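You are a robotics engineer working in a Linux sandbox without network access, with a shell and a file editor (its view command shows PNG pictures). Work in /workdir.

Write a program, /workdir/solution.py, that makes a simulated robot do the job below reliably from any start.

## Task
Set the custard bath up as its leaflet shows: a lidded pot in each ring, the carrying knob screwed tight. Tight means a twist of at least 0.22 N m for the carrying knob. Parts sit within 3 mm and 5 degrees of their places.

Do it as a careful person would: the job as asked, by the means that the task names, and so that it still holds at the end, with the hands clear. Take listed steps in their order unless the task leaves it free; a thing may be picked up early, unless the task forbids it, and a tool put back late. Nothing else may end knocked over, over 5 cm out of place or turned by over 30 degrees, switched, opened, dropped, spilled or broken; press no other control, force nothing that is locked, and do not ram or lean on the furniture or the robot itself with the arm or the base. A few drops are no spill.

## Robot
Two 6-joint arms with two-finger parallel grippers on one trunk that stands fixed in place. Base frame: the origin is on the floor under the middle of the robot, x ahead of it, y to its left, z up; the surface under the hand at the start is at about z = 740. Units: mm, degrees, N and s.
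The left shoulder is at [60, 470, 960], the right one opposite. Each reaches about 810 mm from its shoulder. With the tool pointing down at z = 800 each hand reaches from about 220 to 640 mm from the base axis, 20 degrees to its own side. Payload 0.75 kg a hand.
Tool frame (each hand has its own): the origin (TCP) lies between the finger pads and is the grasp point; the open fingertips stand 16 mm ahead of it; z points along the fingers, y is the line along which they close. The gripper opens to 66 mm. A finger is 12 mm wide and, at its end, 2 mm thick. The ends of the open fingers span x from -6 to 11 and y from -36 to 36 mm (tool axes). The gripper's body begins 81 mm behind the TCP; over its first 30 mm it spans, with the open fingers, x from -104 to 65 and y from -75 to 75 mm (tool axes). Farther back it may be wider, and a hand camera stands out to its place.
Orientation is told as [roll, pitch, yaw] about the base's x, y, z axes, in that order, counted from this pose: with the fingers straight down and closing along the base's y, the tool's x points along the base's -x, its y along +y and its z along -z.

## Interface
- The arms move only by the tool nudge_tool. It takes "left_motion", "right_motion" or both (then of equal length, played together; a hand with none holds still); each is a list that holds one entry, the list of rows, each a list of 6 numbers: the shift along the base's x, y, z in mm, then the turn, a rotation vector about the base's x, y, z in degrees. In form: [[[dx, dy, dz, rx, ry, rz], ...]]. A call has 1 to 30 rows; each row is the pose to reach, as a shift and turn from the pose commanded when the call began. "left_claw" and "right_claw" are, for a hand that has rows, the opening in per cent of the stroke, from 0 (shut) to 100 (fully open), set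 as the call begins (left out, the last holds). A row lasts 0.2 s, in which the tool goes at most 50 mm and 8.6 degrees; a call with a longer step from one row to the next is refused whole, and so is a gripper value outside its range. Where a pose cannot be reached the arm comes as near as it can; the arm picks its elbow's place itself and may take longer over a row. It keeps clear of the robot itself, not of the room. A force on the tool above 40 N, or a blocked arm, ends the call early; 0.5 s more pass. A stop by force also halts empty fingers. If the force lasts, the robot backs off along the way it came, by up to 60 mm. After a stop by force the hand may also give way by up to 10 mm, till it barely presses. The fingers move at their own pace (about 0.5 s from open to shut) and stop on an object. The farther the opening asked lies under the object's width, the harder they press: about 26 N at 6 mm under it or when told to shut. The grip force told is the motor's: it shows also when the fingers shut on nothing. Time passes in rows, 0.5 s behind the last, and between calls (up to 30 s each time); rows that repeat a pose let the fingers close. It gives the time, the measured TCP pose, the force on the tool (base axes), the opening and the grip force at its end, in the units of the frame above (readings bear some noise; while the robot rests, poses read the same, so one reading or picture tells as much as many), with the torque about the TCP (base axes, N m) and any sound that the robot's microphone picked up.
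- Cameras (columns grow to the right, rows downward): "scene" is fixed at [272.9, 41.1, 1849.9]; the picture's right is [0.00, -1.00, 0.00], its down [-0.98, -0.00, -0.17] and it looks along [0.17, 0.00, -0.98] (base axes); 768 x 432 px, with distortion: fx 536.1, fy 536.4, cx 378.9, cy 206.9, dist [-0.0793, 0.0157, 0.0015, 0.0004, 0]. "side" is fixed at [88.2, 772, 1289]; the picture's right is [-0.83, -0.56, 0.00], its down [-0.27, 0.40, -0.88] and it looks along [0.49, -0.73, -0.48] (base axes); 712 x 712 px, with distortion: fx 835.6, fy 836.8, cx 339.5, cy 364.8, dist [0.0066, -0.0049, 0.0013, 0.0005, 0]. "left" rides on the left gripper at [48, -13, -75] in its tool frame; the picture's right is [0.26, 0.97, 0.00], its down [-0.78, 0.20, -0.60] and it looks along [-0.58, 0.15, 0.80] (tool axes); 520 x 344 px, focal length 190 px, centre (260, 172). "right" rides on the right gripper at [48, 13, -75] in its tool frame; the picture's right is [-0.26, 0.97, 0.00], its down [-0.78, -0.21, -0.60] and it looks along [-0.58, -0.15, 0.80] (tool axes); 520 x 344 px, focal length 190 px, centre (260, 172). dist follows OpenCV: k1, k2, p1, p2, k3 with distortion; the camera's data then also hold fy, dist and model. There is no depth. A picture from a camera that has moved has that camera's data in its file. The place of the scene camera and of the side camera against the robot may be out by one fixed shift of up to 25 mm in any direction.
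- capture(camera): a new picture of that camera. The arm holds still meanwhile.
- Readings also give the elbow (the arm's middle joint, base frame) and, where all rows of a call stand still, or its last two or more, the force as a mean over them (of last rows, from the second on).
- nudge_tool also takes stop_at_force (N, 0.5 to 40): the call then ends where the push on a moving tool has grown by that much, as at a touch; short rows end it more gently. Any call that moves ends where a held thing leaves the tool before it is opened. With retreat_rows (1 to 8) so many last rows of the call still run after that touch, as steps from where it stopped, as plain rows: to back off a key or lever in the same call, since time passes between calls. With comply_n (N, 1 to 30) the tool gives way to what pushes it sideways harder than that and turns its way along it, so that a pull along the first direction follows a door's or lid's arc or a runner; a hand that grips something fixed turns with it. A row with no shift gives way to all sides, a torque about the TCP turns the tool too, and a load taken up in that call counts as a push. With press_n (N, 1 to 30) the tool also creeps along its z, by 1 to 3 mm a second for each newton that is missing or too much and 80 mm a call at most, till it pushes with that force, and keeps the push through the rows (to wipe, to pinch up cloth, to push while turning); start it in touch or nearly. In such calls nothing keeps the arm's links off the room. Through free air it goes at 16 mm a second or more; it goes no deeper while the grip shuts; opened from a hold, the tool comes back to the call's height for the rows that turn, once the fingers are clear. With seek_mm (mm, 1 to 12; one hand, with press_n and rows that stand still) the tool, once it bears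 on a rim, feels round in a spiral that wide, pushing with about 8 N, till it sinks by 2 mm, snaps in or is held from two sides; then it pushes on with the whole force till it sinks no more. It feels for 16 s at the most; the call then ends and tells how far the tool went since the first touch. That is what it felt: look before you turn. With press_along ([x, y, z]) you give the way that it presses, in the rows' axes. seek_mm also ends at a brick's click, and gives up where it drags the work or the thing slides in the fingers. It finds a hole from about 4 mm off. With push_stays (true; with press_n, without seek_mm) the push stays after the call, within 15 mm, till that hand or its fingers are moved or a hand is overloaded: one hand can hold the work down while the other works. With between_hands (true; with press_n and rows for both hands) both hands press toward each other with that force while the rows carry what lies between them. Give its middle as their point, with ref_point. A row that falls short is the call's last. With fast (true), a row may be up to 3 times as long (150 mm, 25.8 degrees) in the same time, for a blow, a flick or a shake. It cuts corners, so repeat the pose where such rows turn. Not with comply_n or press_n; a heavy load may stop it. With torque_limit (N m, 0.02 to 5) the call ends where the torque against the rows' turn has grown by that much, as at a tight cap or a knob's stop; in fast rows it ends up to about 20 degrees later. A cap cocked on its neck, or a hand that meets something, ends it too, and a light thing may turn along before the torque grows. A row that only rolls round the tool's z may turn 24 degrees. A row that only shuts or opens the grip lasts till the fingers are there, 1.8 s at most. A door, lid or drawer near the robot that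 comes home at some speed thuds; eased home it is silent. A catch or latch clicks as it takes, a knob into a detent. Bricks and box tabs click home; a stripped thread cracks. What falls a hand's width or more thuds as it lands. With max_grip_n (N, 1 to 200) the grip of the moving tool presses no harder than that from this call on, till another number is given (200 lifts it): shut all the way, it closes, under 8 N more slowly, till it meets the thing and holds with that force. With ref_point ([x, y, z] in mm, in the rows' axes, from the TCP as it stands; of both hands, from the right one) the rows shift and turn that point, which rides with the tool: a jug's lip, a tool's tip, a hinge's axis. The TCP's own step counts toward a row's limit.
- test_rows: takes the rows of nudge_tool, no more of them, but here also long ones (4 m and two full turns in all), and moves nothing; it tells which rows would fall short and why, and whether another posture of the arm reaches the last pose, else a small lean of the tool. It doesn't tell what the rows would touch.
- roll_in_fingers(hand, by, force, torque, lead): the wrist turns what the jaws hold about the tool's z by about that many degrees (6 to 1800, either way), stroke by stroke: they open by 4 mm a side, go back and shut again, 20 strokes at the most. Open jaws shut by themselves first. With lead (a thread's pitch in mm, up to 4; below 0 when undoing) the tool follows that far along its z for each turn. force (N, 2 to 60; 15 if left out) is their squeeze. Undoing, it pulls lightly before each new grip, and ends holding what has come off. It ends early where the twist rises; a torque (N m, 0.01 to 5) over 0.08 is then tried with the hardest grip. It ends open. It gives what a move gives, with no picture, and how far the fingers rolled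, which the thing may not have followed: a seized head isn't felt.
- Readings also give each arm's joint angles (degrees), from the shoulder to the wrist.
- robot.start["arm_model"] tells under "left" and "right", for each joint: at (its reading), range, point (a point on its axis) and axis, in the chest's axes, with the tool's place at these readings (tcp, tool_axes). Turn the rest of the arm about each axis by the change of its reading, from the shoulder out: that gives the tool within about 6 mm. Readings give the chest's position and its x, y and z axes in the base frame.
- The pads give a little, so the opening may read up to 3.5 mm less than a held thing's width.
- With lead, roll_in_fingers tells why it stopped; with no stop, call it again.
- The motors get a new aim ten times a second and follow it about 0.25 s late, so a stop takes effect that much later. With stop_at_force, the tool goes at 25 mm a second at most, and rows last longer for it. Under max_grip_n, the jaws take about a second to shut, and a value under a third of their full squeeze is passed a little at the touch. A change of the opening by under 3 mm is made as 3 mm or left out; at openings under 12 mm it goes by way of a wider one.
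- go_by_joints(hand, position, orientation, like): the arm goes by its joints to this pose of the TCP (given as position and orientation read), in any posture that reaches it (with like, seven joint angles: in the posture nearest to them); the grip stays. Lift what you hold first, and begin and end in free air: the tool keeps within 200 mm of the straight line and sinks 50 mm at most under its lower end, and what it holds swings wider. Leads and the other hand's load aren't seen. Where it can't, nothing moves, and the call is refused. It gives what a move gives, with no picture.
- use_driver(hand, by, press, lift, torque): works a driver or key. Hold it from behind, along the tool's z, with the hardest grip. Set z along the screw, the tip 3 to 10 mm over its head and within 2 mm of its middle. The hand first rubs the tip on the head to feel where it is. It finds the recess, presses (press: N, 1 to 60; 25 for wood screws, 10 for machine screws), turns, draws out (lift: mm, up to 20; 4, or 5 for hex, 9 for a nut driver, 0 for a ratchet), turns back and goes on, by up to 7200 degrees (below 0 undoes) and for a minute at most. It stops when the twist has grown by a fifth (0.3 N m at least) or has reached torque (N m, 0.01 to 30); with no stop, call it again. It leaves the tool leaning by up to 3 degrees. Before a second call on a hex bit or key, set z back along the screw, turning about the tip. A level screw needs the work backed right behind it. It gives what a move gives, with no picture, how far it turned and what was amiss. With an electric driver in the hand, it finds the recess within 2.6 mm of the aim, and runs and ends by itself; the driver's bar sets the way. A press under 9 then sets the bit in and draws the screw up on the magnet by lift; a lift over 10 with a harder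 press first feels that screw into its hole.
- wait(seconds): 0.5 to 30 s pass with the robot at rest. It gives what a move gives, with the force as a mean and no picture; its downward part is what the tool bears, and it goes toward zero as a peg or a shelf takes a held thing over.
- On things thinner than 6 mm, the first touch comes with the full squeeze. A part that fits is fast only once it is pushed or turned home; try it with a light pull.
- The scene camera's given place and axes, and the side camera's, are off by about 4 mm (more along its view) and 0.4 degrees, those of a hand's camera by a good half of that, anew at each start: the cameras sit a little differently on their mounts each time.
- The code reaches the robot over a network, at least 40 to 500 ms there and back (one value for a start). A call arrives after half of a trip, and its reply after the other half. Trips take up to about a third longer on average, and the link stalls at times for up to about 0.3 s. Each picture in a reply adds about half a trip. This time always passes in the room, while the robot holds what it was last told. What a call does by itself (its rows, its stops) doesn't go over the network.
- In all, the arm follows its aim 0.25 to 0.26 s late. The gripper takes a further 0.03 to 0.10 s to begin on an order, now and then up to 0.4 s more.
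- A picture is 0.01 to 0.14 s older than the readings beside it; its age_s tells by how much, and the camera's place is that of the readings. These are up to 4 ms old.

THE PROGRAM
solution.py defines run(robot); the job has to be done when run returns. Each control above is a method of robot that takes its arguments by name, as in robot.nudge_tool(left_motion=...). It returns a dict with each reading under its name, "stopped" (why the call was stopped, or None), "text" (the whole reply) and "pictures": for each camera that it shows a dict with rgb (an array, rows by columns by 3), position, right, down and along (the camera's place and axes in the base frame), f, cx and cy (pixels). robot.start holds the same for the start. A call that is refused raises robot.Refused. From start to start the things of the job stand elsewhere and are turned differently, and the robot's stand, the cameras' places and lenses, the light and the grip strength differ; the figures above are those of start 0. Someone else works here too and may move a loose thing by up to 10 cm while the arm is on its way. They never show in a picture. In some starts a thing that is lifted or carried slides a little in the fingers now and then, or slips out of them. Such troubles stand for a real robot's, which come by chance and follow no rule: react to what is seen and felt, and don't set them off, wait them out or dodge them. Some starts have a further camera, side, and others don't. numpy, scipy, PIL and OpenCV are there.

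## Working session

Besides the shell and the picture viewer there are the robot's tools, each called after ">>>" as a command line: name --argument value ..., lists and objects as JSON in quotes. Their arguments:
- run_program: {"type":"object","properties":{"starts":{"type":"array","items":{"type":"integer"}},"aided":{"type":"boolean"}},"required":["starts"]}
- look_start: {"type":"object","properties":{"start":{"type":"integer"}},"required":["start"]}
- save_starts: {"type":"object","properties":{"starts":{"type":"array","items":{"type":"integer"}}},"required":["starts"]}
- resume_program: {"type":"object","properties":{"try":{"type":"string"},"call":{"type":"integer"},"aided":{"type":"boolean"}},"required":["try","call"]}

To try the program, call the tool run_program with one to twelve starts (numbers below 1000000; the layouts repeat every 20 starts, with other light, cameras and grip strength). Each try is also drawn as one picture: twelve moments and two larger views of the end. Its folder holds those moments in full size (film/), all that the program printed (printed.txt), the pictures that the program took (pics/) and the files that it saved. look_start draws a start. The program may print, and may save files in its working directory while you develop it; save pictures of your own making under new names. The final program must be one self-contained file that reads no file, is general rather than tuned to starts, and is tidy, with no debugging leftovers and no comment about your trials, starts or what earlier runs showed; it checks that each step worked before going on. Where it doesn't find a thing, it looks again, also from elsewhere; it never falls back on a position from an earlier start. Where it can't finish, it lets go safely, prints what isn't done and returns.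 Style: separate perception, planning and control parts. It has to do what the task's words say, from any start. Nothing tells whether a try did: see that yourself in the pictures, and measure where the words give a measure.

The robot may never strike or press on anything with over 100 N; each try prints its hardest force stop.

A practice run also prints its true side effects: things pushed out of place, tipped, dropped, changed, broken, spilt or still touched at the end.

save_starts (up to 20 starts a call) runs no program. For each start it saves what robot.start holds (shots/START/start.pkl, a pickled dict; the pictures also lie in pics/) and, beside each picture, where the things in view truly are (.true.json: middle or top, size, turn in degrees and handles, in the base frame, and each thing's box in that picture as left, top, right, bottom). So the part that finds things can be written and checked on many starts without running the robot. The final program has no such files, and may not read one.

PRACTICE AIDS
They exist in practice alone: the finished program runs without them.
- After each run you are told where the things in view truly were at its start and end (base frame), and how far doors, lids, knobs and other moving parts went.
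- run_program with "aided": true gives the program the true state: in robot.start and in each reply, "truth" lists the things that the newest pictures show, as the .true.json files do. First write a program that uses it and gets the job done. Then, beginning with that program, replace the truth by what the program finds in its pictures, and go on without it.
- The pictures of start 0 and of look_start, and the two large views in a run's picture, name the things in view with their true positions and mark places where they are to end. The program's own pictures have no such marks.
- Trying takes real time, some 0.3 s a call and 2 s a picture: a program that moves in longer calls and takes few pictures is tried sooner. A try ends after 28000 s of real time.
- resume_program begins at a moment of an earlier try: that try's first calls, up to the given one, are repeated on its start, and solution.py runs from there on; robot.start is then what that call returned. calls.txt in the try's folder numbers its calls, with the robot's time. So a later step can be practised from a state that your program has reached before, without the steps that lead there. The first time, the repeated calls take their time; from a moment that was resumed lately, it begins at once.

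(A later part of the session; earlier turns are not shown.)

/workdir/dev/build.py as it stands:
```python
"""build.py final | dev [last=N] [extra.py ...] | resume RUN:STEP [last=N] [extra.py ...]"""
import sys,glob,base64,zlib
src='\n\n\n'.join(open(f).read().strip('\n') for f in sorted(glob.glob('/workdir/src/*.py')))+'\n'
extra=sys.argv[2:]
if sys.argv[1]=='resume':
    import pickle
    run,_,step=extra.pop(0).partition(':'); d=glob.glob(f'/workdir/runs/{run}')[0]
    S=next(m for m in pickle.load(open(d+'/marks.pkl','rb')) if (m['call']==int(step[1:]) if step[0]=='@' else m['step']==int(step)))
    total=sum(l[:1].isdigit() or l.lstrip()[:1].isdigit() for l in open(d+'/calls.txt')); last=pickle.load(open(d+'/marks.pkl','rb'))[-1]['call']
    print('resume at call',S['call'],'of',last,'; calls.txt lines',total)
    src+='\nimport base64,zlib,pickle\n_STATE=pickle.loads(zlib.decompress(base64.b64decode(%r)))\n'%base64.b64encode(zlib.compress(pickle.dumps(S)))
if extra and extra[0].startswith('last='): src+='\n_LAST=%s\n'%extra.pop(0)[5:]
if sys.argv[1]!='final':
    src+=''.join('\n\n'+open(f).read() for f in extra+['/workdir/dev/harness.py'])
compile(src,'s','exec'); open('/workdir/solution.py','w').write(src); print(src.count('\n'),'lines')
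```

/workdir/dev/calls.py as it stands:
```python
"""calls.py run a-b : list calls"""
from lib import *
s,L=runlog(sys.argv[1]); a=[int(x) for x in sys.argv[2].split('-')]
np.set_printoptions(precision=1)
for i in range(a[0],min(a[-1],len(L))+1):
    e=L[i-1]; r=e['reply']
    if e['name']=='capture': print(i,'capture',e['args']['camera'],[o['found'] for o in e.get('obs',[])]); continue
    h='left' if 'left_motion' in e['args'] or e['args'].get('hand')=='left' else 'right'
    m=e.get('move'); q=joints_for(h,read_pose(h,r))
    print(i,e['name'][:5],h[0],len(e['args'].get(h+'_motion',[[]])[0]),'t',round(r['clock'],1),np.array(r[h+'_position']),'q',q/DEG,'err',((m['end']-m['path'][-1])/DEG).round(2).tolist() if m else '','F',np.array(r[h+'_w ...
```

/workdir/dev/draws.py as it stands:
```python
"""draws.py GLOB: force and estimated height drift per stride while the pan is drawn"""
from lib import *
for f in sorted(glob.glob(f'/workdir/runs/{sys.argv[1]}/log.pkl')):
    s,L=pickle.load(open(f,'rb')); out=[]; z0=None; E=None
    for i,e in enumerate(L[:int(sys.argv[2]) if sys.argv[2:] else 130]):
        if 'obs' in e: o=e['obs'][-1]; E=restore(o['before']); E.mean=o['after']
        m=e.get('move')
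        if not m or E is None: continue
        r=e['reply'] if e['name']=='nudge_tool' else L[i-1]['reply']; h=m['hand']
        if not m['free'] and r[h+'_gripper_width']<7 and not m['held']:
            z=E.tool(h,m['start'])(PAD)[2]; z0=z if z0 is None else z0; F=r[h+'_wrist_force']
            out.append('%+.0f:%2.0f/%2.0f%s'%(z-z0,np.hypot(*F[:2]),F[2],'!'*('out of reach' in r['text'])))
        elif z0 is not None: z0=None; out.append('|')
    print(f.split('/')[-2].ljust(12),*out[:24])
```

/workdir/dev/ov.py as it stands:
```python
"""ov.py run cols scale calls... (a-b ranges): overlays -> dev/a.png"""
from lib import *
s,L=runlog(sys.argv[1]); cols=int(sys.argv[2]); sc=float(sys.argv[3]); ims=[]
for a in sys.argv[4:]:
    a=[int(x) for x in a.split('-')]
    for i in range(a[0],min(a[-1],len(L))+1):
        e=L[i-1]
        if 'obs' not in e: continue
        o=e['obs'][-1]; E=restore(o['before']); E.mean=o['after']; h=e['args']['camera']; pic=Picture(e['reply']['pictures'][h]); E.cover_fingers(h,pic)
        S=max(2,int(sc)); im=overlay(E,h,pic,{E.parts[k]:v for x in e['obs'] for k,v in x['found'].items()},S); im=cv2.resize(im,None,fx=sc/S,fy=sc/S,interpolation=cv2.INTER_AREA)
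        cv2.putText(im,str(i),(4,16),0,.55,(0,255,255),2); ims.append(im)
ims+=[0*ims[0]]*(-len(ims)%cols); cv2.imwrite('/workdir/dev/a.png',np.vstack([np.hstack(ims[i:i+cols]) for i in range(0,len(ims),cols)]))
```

>>> run_program --starts '[28,3,55,46,8,42]'

```text
start 28: the program ran to its end; ended at 97 s after 50 calls; force stops 0; side effects: none; picture: runs/031_start28/film.png
truly, at the start (base frame, mm): water bath pan middle [477.0, -10.0, 802.0], turned -94.0 degrees; perforated steel trivet middle [586.0, 349.0, 764.0], turned -88.0 degrees; spacer sleeve middle [628.0, 205.0, 757.0], turned -88.0 degrees; four-ring pot holder middle [600.0, -369.0, 783.0], turned -86.0 degrees; custard pot middle [519.0, -219.0, 779.0], turned -86.0 degrees; pot lid middle [521.0, 201.0, 765.0], turned -88.0 degrees; custard pot middle [435.0, -225.0, 779.0], turned -86.0 degrees; pot lid middle [445.0, 203.0, 765.0], turned -88.0 degrees; custard pot middle [441.0, -310.0, 779.0], turned -86.0 degrees; pot lid middle [442.0, 288.0, 765.0], turned -88.0 degrees; custard pot middle [446.0, -394.0, 779.0], turned -86.0 degrees; pot lid middle [439.0, 373.0, 765.0], turned -88.0 degrees; carrying knob middle [620.0, -217.0, 764.0], turned -86.0 degrees; pot board middle [541.0, -318.0, 745.0], turned -86.0 degrees
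truly, at the end (base frame, mm): water bath pan middle [340.0, -55.0, 802.0], turned -101.0 degrees; perforated steel trivet middle [586.0, 349.0, 764.0], turned -88.0 degrees; spacer sleeve middle [628.0, 205.0, 757.0], turned -88.0 degrees; four-ring pot holder middle [600.0, -369.0, 783.0], turned -86.0 degrees; custard pot middle [519.0, -219.0, 779.0], turned -86.0 degrees; pot lid middle [521.0, 201.0, 765.0], turned -88.0 degrees; custard pot middle [435.0, -225.0, 779.0], turned -86.0 degrees; pot lid middle [445.0, 203.0, 765.0], turned -88.0 degrees; custard pot middle [441.0, -310.0, 779.0], turned -86.0 degrees; pot lid middle [442.0, 288.0, 765.0], turned -88.0 degrees; custard pot middle [446.0, -394.0, 779.0], turned -86.0 degrees; pot lid middle [439.0, 373.0, 765.0], turned -88.0 degrees; carrying knob middle [620.0, -217.0, 764.0], turned -86.0 degrees; checked napkin middle [475.0, -644.0, 758.0], its own corners [[512.0, -611.0, 741.0], [571.0, -702.0, 741.0], [487.0, -741.0, 741.0], [345.0, -535.0, 741.0]], 28% lying open; pot board middle [541.0, -318.0, 745.0], turned -86.0 degrees; trivet board middle [545.0, 307.0, 745.0], turned -88.0 degrees
50 pics 18 clock 97 real s 131 cpu 12

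start 3: the program ran to its end; ended at 114 s after 52 calls; force stops 0; side effects: none; picture: runs/031_start3/film.png
truly, at the start (base frame, mm): water bath pan middle [533.0, -22.0, 802.0], turned -86.0 degrees; perforated steel trivet middle [595.0, 330.0, 764.0], turned -99.0 degrees; spacer sleeve middle [608.0, 181.0, 757.0], turned -99.0 degrees; four-ring pot holder middle [613.0, -384.0, 783.0], turned -87.0 degrees; custard pot middle [534.0, -233.0, 779.0], turned -87.0 degrees; pot lid middle [501.0, 199.0, 765.0], turned -99.0 degrees; custard pot middle [449.0, -238.0, 779.0], turned -87.0 degrees; pot lid middle [428.0, 216.0, 765.0], turned -99.0 degrees; custard pot middle [454.0, -323.0, 779.0], turned -87.0 degrees; pot lid middle [442.0, 300.0, 765.0], turned -99.0 degrees; custard pot middle [459.0, -407.0, 779.0], turned -87.0 degrees; pot lid middle [456.0, 384.0, 765.0], turned -99.0 degrees; carrying knob middle [634.0, -232.0, 764.0], turned -87.0 degrees; pot board middle [554.0, -332.0, 745.0], turned -87.0 degrees; trivet board middle [546.0, 298.0, 745.0], turned -99.0 degrees
truly, at the end (base frame, mm): water bath pan middle [355.0, -58.0, 802.0], turned -88.0 degrees; perforated steel trivet middle [595.0, 330.0, 764.0], turned -99.0 degrees; spacer sleeve middle [608.0, 181.0, 757.0], turned -99.0 degrees; four-ring pot holder middle [613.0, -384.0, 783.0], turned -87.0 degrees; custard pot middle [534.0, -233.0, 779.0], turned -87.0 degrees; pot lid middle [501.0, 199.0, 765.0], turned -99.0 degrees; custard pot middle [449.0, -238.0, 779.0], turned -87.0 degrees; pot lid middle [428.0, 216.0, 765.0], turned -99.0 degrees; custard pot middle [454.0, -323.0, 779.0], turned -87.0 degrees; pot lid middle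 [442.0, 300.0, 765.0], turned -99.0 degrees; custard pot middle [459.0, -407.0, 779.0], turned -87.0 degrees; pot lid middle [456.0, 384.0, 765.0], turned -99.0 degrees; carrying knob middle [634.0, -232.0, 764.0], turned -87.0 degrees; checked napkin middle [475.0, -644.0, 758.0], its own corners [[512.0, -611.0, 741.0], [571.0, -702.0, 741.0], [487.0, -741.0, 741.0], [345.0, -535.0, 741.0]], 28% lying open; pot board middle [554.0, -332.0, 745.0], turned -87.0 degrees; trivet board middle [546.0, 298.0, 745.0], turned -99.0 degrees
52 pics 18 clock 114 real s 146 cpu 12

start 55: the program ran to its end; ended at 133 s after 52 calls; force stops 0; side effects: none; picture: runs/031_start55/film.png
truly, at the start (base frame, mm): water bath pan middle [499.0, -16.0, 802.0], turned -84.0 degrees; perforated steel trivet middle [594.0, 342.0, 764.0], turned -95.0 degrees; spacer sleeve middle [617.0, 194.0, 757.0], turned -95.0 degrees; four-ring pot holder middle [617.0, -391.0, 783.0], turned -86.0 degrees; custard pot middle [537.0, -241.0, 779.0], turned -86.0 degrees; pot lid middle [510.0, 204.0, 765.0], turned -95.0 degrees; custard pot middle [452.0, -247.0, 779.0], turned -86.0 degrees; pot lid middle [435.0, 216.0, 765.0], turned -95.0 degrees; custard pot middle [457.0, -332.0, 779.0], turned -86.0 degrees; pot lid middle [443.0, 301.0, 765.0], turned -95.0 degrees; custard pot middle [463.0, -417.0, 779.0], turned -86.0 degrees; pot lid middle [451.0, 386.0, 765.0], turned -95.0 degrees; carrying knob middle [637.0, -240.0, 764.0], turned -86.0 degrees; pot board middle [558.0, -340.0, 745.0], turned -86.0 degrees; checked napkin middle [475.0, -644.0, 758.0], its own corners [[512.0, -611.0, 741.0], [571.0, -702.0, 741.0], [487.0, -741.0, 741.0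], [345.0, -535.0, 741.0]], 28% lying open; trivet board middle [547.0, 306.0, 745.0], turned -95.0 degrees
truly, at the end (base frame, mm): water bath pan middle [345.0, -51.0, 802.0], turned -87.0 degrees; perforated steel trivet middle [594.0, 342.0, 764.0], turned -95.0 degrees; spacer sleeve middle [617.0, 194.0, 757.0], turned -95.0 degrees; four-ring pot holder middle [617.0, -391.0, 783.0], turned -86.0 degrees; custard pot middle [537.0, -241.0, 779.0], turned -86.0 degrees; pot lid middle [510.0, 204.0, 765.0], turned -95.0 degrees; custard pot middle [452.0, -247.0, 779.0], turned -86.0 degrees; pot lid middle [435.0, 216.0, 765.0], turned -95.0 degrees; custard pot middle [457.0, -332.0, 779.0], turned -86.0 degrees; pot lid middle [443.0, 301.0, 765.0], turned -95.0 degrees; custard pot middle [463.0, -417.0, 779.0], turned -86.0 degrees; pot lid middle [451.0, 386.0, 765.0], turned -95.0 degrees; carrying knob middle [637.0, -240.0, 764.0], turned -86.0 degrees; checked napkin middle [475.0, -644.0, 758.0], its own corners [[512.0, -611.0, 741.0], [571.0, -702.0, 741.0], [487.0, -741.0, 741.0], [345.0, -535.0, 741.0]], 28% lying open; pot board middle [558.0, -340.0, 745.0], turned -86.0 degrees; trivet board middle [547.0, 306.0, 745.0], turned -95.0 degrees
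52 pics 18 clock 132 real s 160 cpu 11

start 46: the program ran to its end; ended at 115 s after 54 calls; force stops 0; side effects: none; picture: runs/031_start46/film.png
truly, at the start (base frame, mm): water bath pan middle [547.0, -18.0, 802.0], turned -85.0 degrees; perforated steel trivet middle [574.0, 338.0, 764.0], turned -86.0 degrees; spacer sleeve middle [622.0, 196.0, 757.0], turned -86.0 degrees; four-ring pot holder middle [610.0, -385.0, 783.0], turned -90.0 degrees; custard pot middle [540.0, -230.0, 779.0], turned -90.0 degrees; pot lid middle [514.0, 188.0, 765.0], turned -86.0 degrees; custard pot middle [455.0, -230.0, 779.0], turned -90.0 degrees; pot lid middle [439.0, 188.0, 765.0], turned -86.0 degrees; custard pot middle [455.0, -315.0, 779.0], turned -90.0 degrees; pot lid middle [433.0, 272.0, 765.0], turned -86.0 degrees; custard pot middle [455.0, -400.0, 779.0], turned -90.0 degrees; pot lid middle [426.0, 357.0, 765.0], turned -86.0 degrees; carrying knob middle [640.0, -235.0, 764.0], turned -90.0 degrees; pot board middle [555.0, -330.0, 745.0], turned -90.0 degrees; trivet board middle [534.0, 295.0, 745.0], turned -86.0 degrees; checked napkin middle [475.0, -644.0, 758.0], its own corners [[512.0, -611.0, 741.0], [571.0, -702.0, 741.0], [487.0, -741.0, 741.0], [345.0, -535.0, 741.0]], 28% lying open
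truly, at the end (base frame, mm): water bath pan middle [353.0, -51.0, 802.0], turned -91.0 degrees; perforated steel trivet middle [574.0, 338.0, 764.0], turned -86.0 degrees; spacer sleeve middle [622.0, 196.0, 757.0], turned -86.0 degrees; four-ring pot holder middle [610.0, -385.0, 783.0], turned -90.0 degrees; custard pot middle [540.0, -230.0, 779.0], turned -90.0 degrees; pot lid middle [514.0, 188.0, 765.0], turned -86.0 degrees; custard pot middle [455.0, -230.0, 779.0], turned -90.0 degrees; pot lid middle [439.0, 188.0, 765.0], turned -86.0 degrees; custard pot middle [455.0, -315.0, 779.0], turned -90.0 degrees; pot lid middle [433.0, 272.0, 765.0], turned -86.0 degrees; custard pot middle [455.0, -400.0, 779.0], turned -90.0 degrees; pot lid middle [426.0, 357.0, 765.0], turned -86.0 degrees; carrying knob middle [640.0, -235.0, 764.0], turned -90.0 degrees; checked napkin middle [475.0, -644.0, 758.0], its own corners [[512.0, -611.0, 741.0], [571.0, -702.0, 741.0], [487.0, -741.0, 741.0], [345.0, -535.0, 741.0]], 28% lying open; trivet board middle [534.0, 295.0, 745.0], turned -86.0 degrees; pot board middle [555.0, -330.0, 745.0], turned -90.0 degrees
54 pics 19 clock 115 real s 139 cpu 10

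start 8: the program ran to its end; ended at 106 s after 48 calls; force stops 0; side effects: none; picture: runs/031_start8/film.png
truly, at the start (base frame, mm): water bath pan middle [477.0, -10.0, 802.0], turned -94.0 degrees; perforated steel trivet middle [586.0, 349.0, 764.0], turned -88.0 degrees; spacer sleeve middle [628.0, 205.0, 757.0], turned -88.0 degrees; four-ring pot holder middle [600.0, -369.0, 783.0], turned -86.0 degrees; custard pot middle [519.0, -219.0, 779.0], turned -86.0 degrees; pot lid middle [521.0, 201.0, 765.0], turned -88.0 degrees; custard pot middle [435.0, -225.0, 779.0], turned -86.0 degrees; pot lid middle [445.0, 203.0, 765.0], turned -88.0 degrees; custard pot middle [441.0, -310.0, 779.0], turned -86.0 degrees; pot lid middle [442.0, 288.0, 765.0], turned -88.0 degrees; custard pot middle [446.0, -394.0, 779.0], turned -86.0 degrees; pot lid middle [439.0, 373.0, 765.0], turned -88.0 degrees; carrying knob middle [620.0, -217.0, 764.0], turned -86.0 degrees; pot board middle [541.0, -318.0, 745.0], turned -86.0 degrees
truly, at the end (base frame, mm): water bath pan middle [353.0, -58.0, 802.0], turned -100.0 degrees; perforated steel trivet middle [586.0, 349.0, 764.0], turned -88.0 degrees; spacer sleeve middle [628.0, 205.0, 757.0], turned -88.0 degrees; four-ring pot holder middle [600.0, -369.0, 783.0], turned -86.0 degrees; custard pot middle [519.0, -219.0, 779.0], turned -86.0 degrees; pot lid middle [521.0, 201.0, 765.0], turned -88.0 degrees; custard pot middle [435.0, -225.0, 779.0], turned -86.0 degrees; pot lid middle [445.0, 203.0, 765.0], turned -88.0 degrees; custard pot middle [441.0, -310.0, 779.0], turned -86.0 degrees; pot lid middle [442.0, 288.0, 765.0], turned -88.0 degrees; custard pot middle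 [446.0, -394.0, 779.0], turned -86.0 degrees; pot lid middle [439.0, 373.0, 765.0], turned -88.0 degrees; carrying knob middle [620.0, -217.0, 764.0], turned -86.0 degrees; checked napkin middle [475.0, -644.0, 758.0], its own corners [[512.0, -611.0, 741.0], [571.0, -702.0, 741.0], [487.0, -741.0, 741.0], [345.0, -535.0, 741.0]], 28% lying open; pot board middle [541.0, -318.0, 745.0], turned -86.0 degrees; trivet board middle [545.0, 307.0, 745.0], turned -88.0 degrees
48 pics 17 clock 106 real s 132 cpu 11

start 42: the program ran to its end; ended at 130 s after 56 calls; force stops 0; side effects: none; picture: runs/031_start42/film.png
truly, at the start (base frame, mm): water bath pan middle [542.0, -19.0, 802.0], turned -81.0 degrees; perforated steel trivet middle [588.0, 345.0, 764.0], turned -97.0 degrees; spacer sleeve middle [608.0, 197.0, 757.0], turned -97.0 degrees; four-ring pot holder middle [606.0, -387.0, 783.0], turned -88.0 degrees; custard pot middle [530.0, -235.0, 779.0], turned -88.0 degrees; pot lid middle [500.0, 209.0, 765.0], turned -97.0 degrees; custard pot middle [445.0, -238.0, 779.0], turned -88.0 degrees; pot lid middle [426.0, 223.0, 765.0], turned -97.0 degrees; custard pot middle [449.0, -323.0, 779.0], turned -88.0 degrees; pot lid middle [436.0, 307.0, 765.0], turned -97.0 degrees; custard pot middle [452.0, -408.0, 779.0], turned -88.0 degrees; pot lid middle [446.0, 392.0, 765.0], turned -97.0 degrees; carrying knob middle [630.0, -236.0, 764.0], turned -88.0 degrees; pot board middle [549.0, -334.0, 745.0], turned -88.0 degrees; trivet board middle [540.0, 310.0, 745.0], turned -97.0 degrees
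truly, at the end (base frame, mm): water bath pan middle [346.0, -60.0, 802.0], turned -89.0 degrees; perforated steel trivet middle [588.0, 345.0, 764.0], turned -97.0 degrees; spacer sleeve middle [608.0, 197.0, 757.0], turned -97.0 degrees; four-ring pot holder middle [606.0, -387.0, 783.0], turned -88.0 degrees; custard pot middle [530.0, -235.0, 779.0], turned -88.0 degrees; pot lid middle [500.0, 209.0, 765.0], turned -97.0 degrees; custard pot middle [445.0, -238.0, 779.0], turned -88.0 degrees; pot lid middle [426.0, 223.0, 765.0], turned -97.0 degrees; custard pot middle [449.0, -323.0, 779.0], turned -88.0 degrees; pot lid middle [436.0, 307.0, 765.0], turned -97.0 degrees; custard pot middle [452.0, -408.0, 779.0], turned -88.0 degrees; pot lid middle [446.0, 392.0, 765.0], turned -97.0 degrees; carrying knob middle [630.0, -236.0, 764.0], turned -88.0 degrees; checked napkin middle [475.0, -644.0, 758.0], its own corners [[512.0, -611.0, 741.0], [571.0, -702.0, 741.0], [487.0, -741.0, 741.0], [345.0, -535.0, 741.0]], 28% lying open; pot board middle [549.0, -334.0, 745.0], turned -88.0 degrees; trivet board middle [540.0, 310.0, 745.0], turned -97.0 degrees
56 pics 19 clock 129 real s 154 cpu 10
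```

```bash
cd /workdir/dev && python draws.py '031*'
```

```text
031_start28  +0: 8/-0 +4: 6/-0 +6: 9/-1 +8: 5/-2 |
031_start3   +0:18/-0 +2: 5/-0 +3: 9/-5 +4: 7/-3 |
031_start42  +0: 3/ 0 +1: 5/-1 +2: 5/-0 +3: 6/-2 +4: 8/-1 |
031_start46  +0: 6/-0 +1: 8/-0 +1: 7/-0 +2: 5/-0 +2: 8/ 0 |
031_start55  +0:13/ 0 +2:13/ 0 +3:14/ 1 +5: 7/-4 |
031_start8   +0: 5/-1 +2: 6/ 0 +4: 7/-1 |
```

```bash
cd /workdir/dev && python ov.py 031_start28 3 1.2 33-50 && python calls.py 031_start28 35-50 | cut -c1-200
```

```text
35 nudge r 11 t 76.6 [344.9 -57.5 786.6] q [ 52.7  39.3  85.3   8.8  50.7 -57.5] err [-1.29, -0.05, -0.14, -0.46, -0.83, -1.76] F [ 7.2  2.8 -0.4] w 4.6 
36 capture right [{0: True}]
37 nudge r 11 t 79.5 [300.1 -68.9 787.4] q [ 56.2  34.4  94.5   9.1  47.1 -52.7] err [-1.66, 0.0, -0.52, -0.83, -0.54, -0.88] F [ 6.  -0.1 -0.5] w 4.4 
38 capture right [{0: True}]
39 nudge r 11 t 82.5 [254.7 -76.7 787.5] q [ 60.8  30.  103.1   9.3  42.2 -47.5] err [-2.34, -0.23, -0.19, -0.79, -0.89, 0.32] F [ 8.4  2.6 -0.9] w 4.4 
40 capture right [{0: True}]
41 nudge r 5 t 84.3 [240.  -73.2 787.5] q [ 62.7  29.7 103.7   9.3  42.2 -46. ] err [-2.43, -0.25, -0.16, -0.41, -0.53, 1.56] F [ 5.1 -0.4 -1.6] w 4.4 
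42 capture right [{0: True}]
43 nudge r 2 t 85.5 [240.  -73.1 787.5] q [ 62.8  29.7 103.7   9.3  42.2 -45.7] err  F [0.4 1.3 1.4] w 4.4 
44 nudge r 4 t 87.0 [240.3 -72.3 787.5] q [ 62.8  29.7 103.7   9.3  41.9 -45.7] err  F [1.8 3.1 0.8] w 18.5 
45 nudge r 8 t 89.2 [239.  -72.1 866.6] q [ 62.8  20.7 100.6   8.2  54.  -44. ] err [-0.01, 0.15, -0.01, -0.2, -0.11, 0.32] F [ 2.9  5.7 -1.7] w 18.5 
46 capture right [{0: True}]
47 nudge r 7 t 91.3 [237.9 -72.7 904.8] q [ 62.7  17.1  97.9   8.   60.2 -43.7] err [-0.05, -0.07, 0.24, 0.12, -0.15, -0.26] F [-2.1 -2.  -3.3] w 18.5 
48 nudge r 20 t 95.9 [ 265.5 -463.7  951.4] q [  1.6 -25.8 136.2   0.2  69.1  -0.7] err  F [8.7 0.7 0.4] w 18.5 
49 nudge r 4 t 97.2 [ 260.3 -469.8  950.6] q [ -0.1 -26.8 137.1   0.2  69.4  -0.2] err [-0.14, -0.21, 0.03, 0.21, -0.12, -0.22] F [-0.8  0.  -1.4] w 18.5 
50 capture scene []
```

View /workdir/dev/a.png

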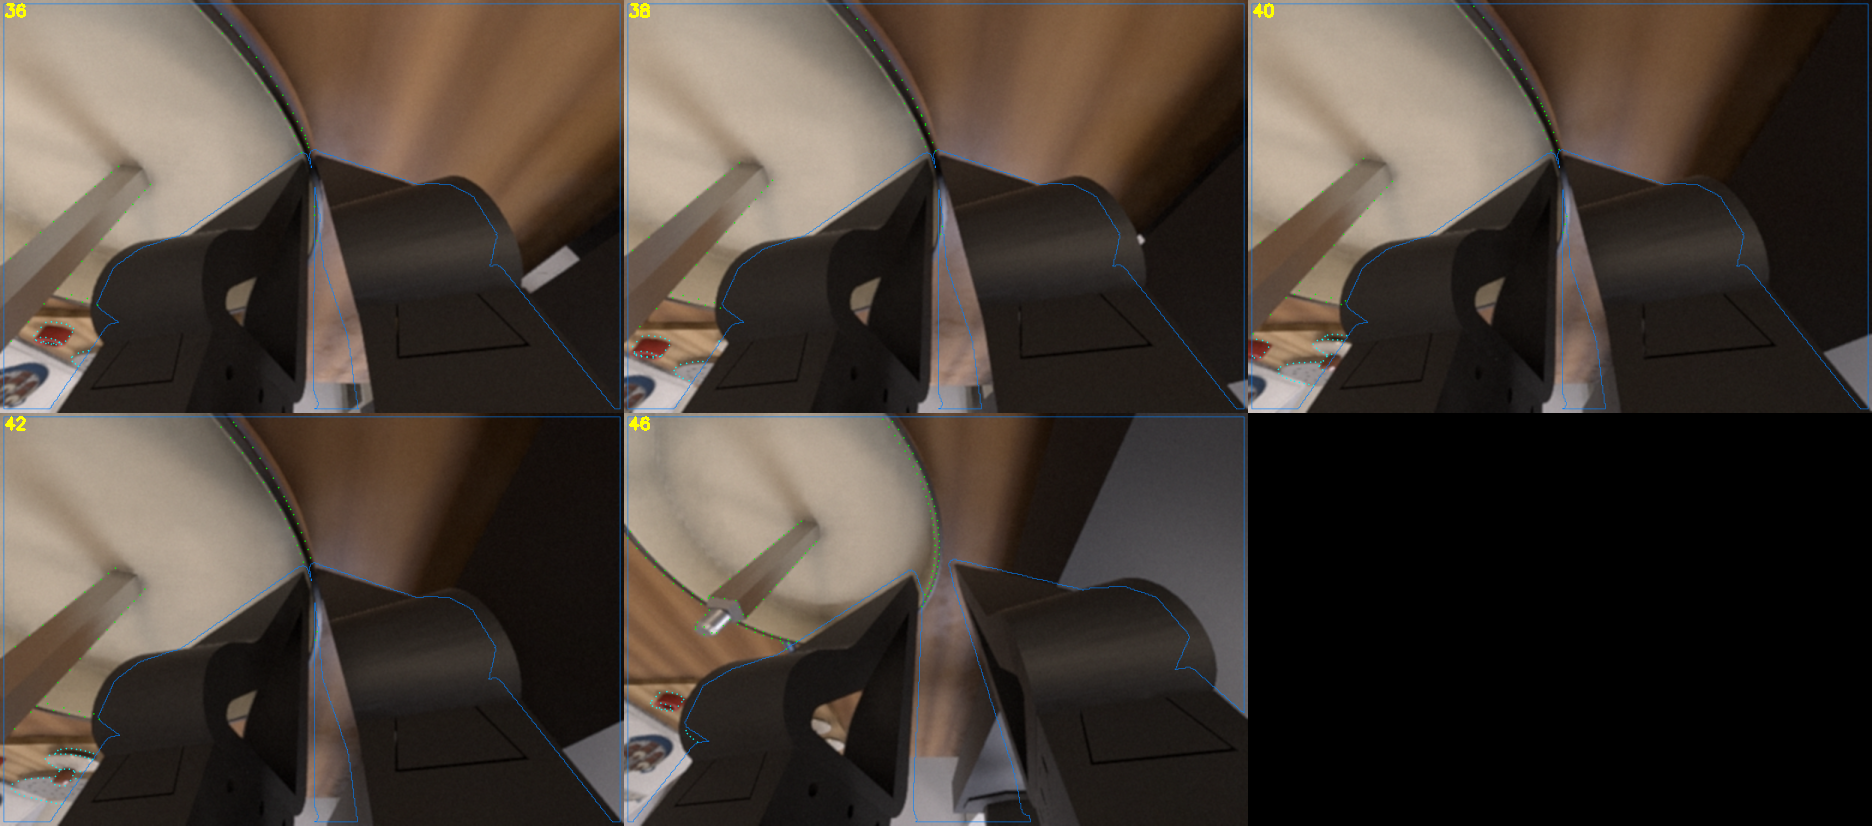

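```bash
cd /workdir && awk 'length>120' src/*.py; python dev/unused.py; python dev/build.py final && rm -rf old/src_v35 && cp -r src old/src_v35 && cp solution.py old/solution_v35.py
```

```text
unused const _LAST
763 # How far an arm's readings may be from the truth: joint offsets, bending under the arm's weight, the hand's
2346 import pickle as _pickle, traceback as _tb, time as _time
2413     T=[t for t in _LOG[-1]['reply'].get('truth',[]) if t['name'].endswith(part.kind.name)]; m=r.pose(part.kind.mesh.middle); T=min(T,key=lambda t:norm(t['centre']-m),default=None)
2341 lines
```

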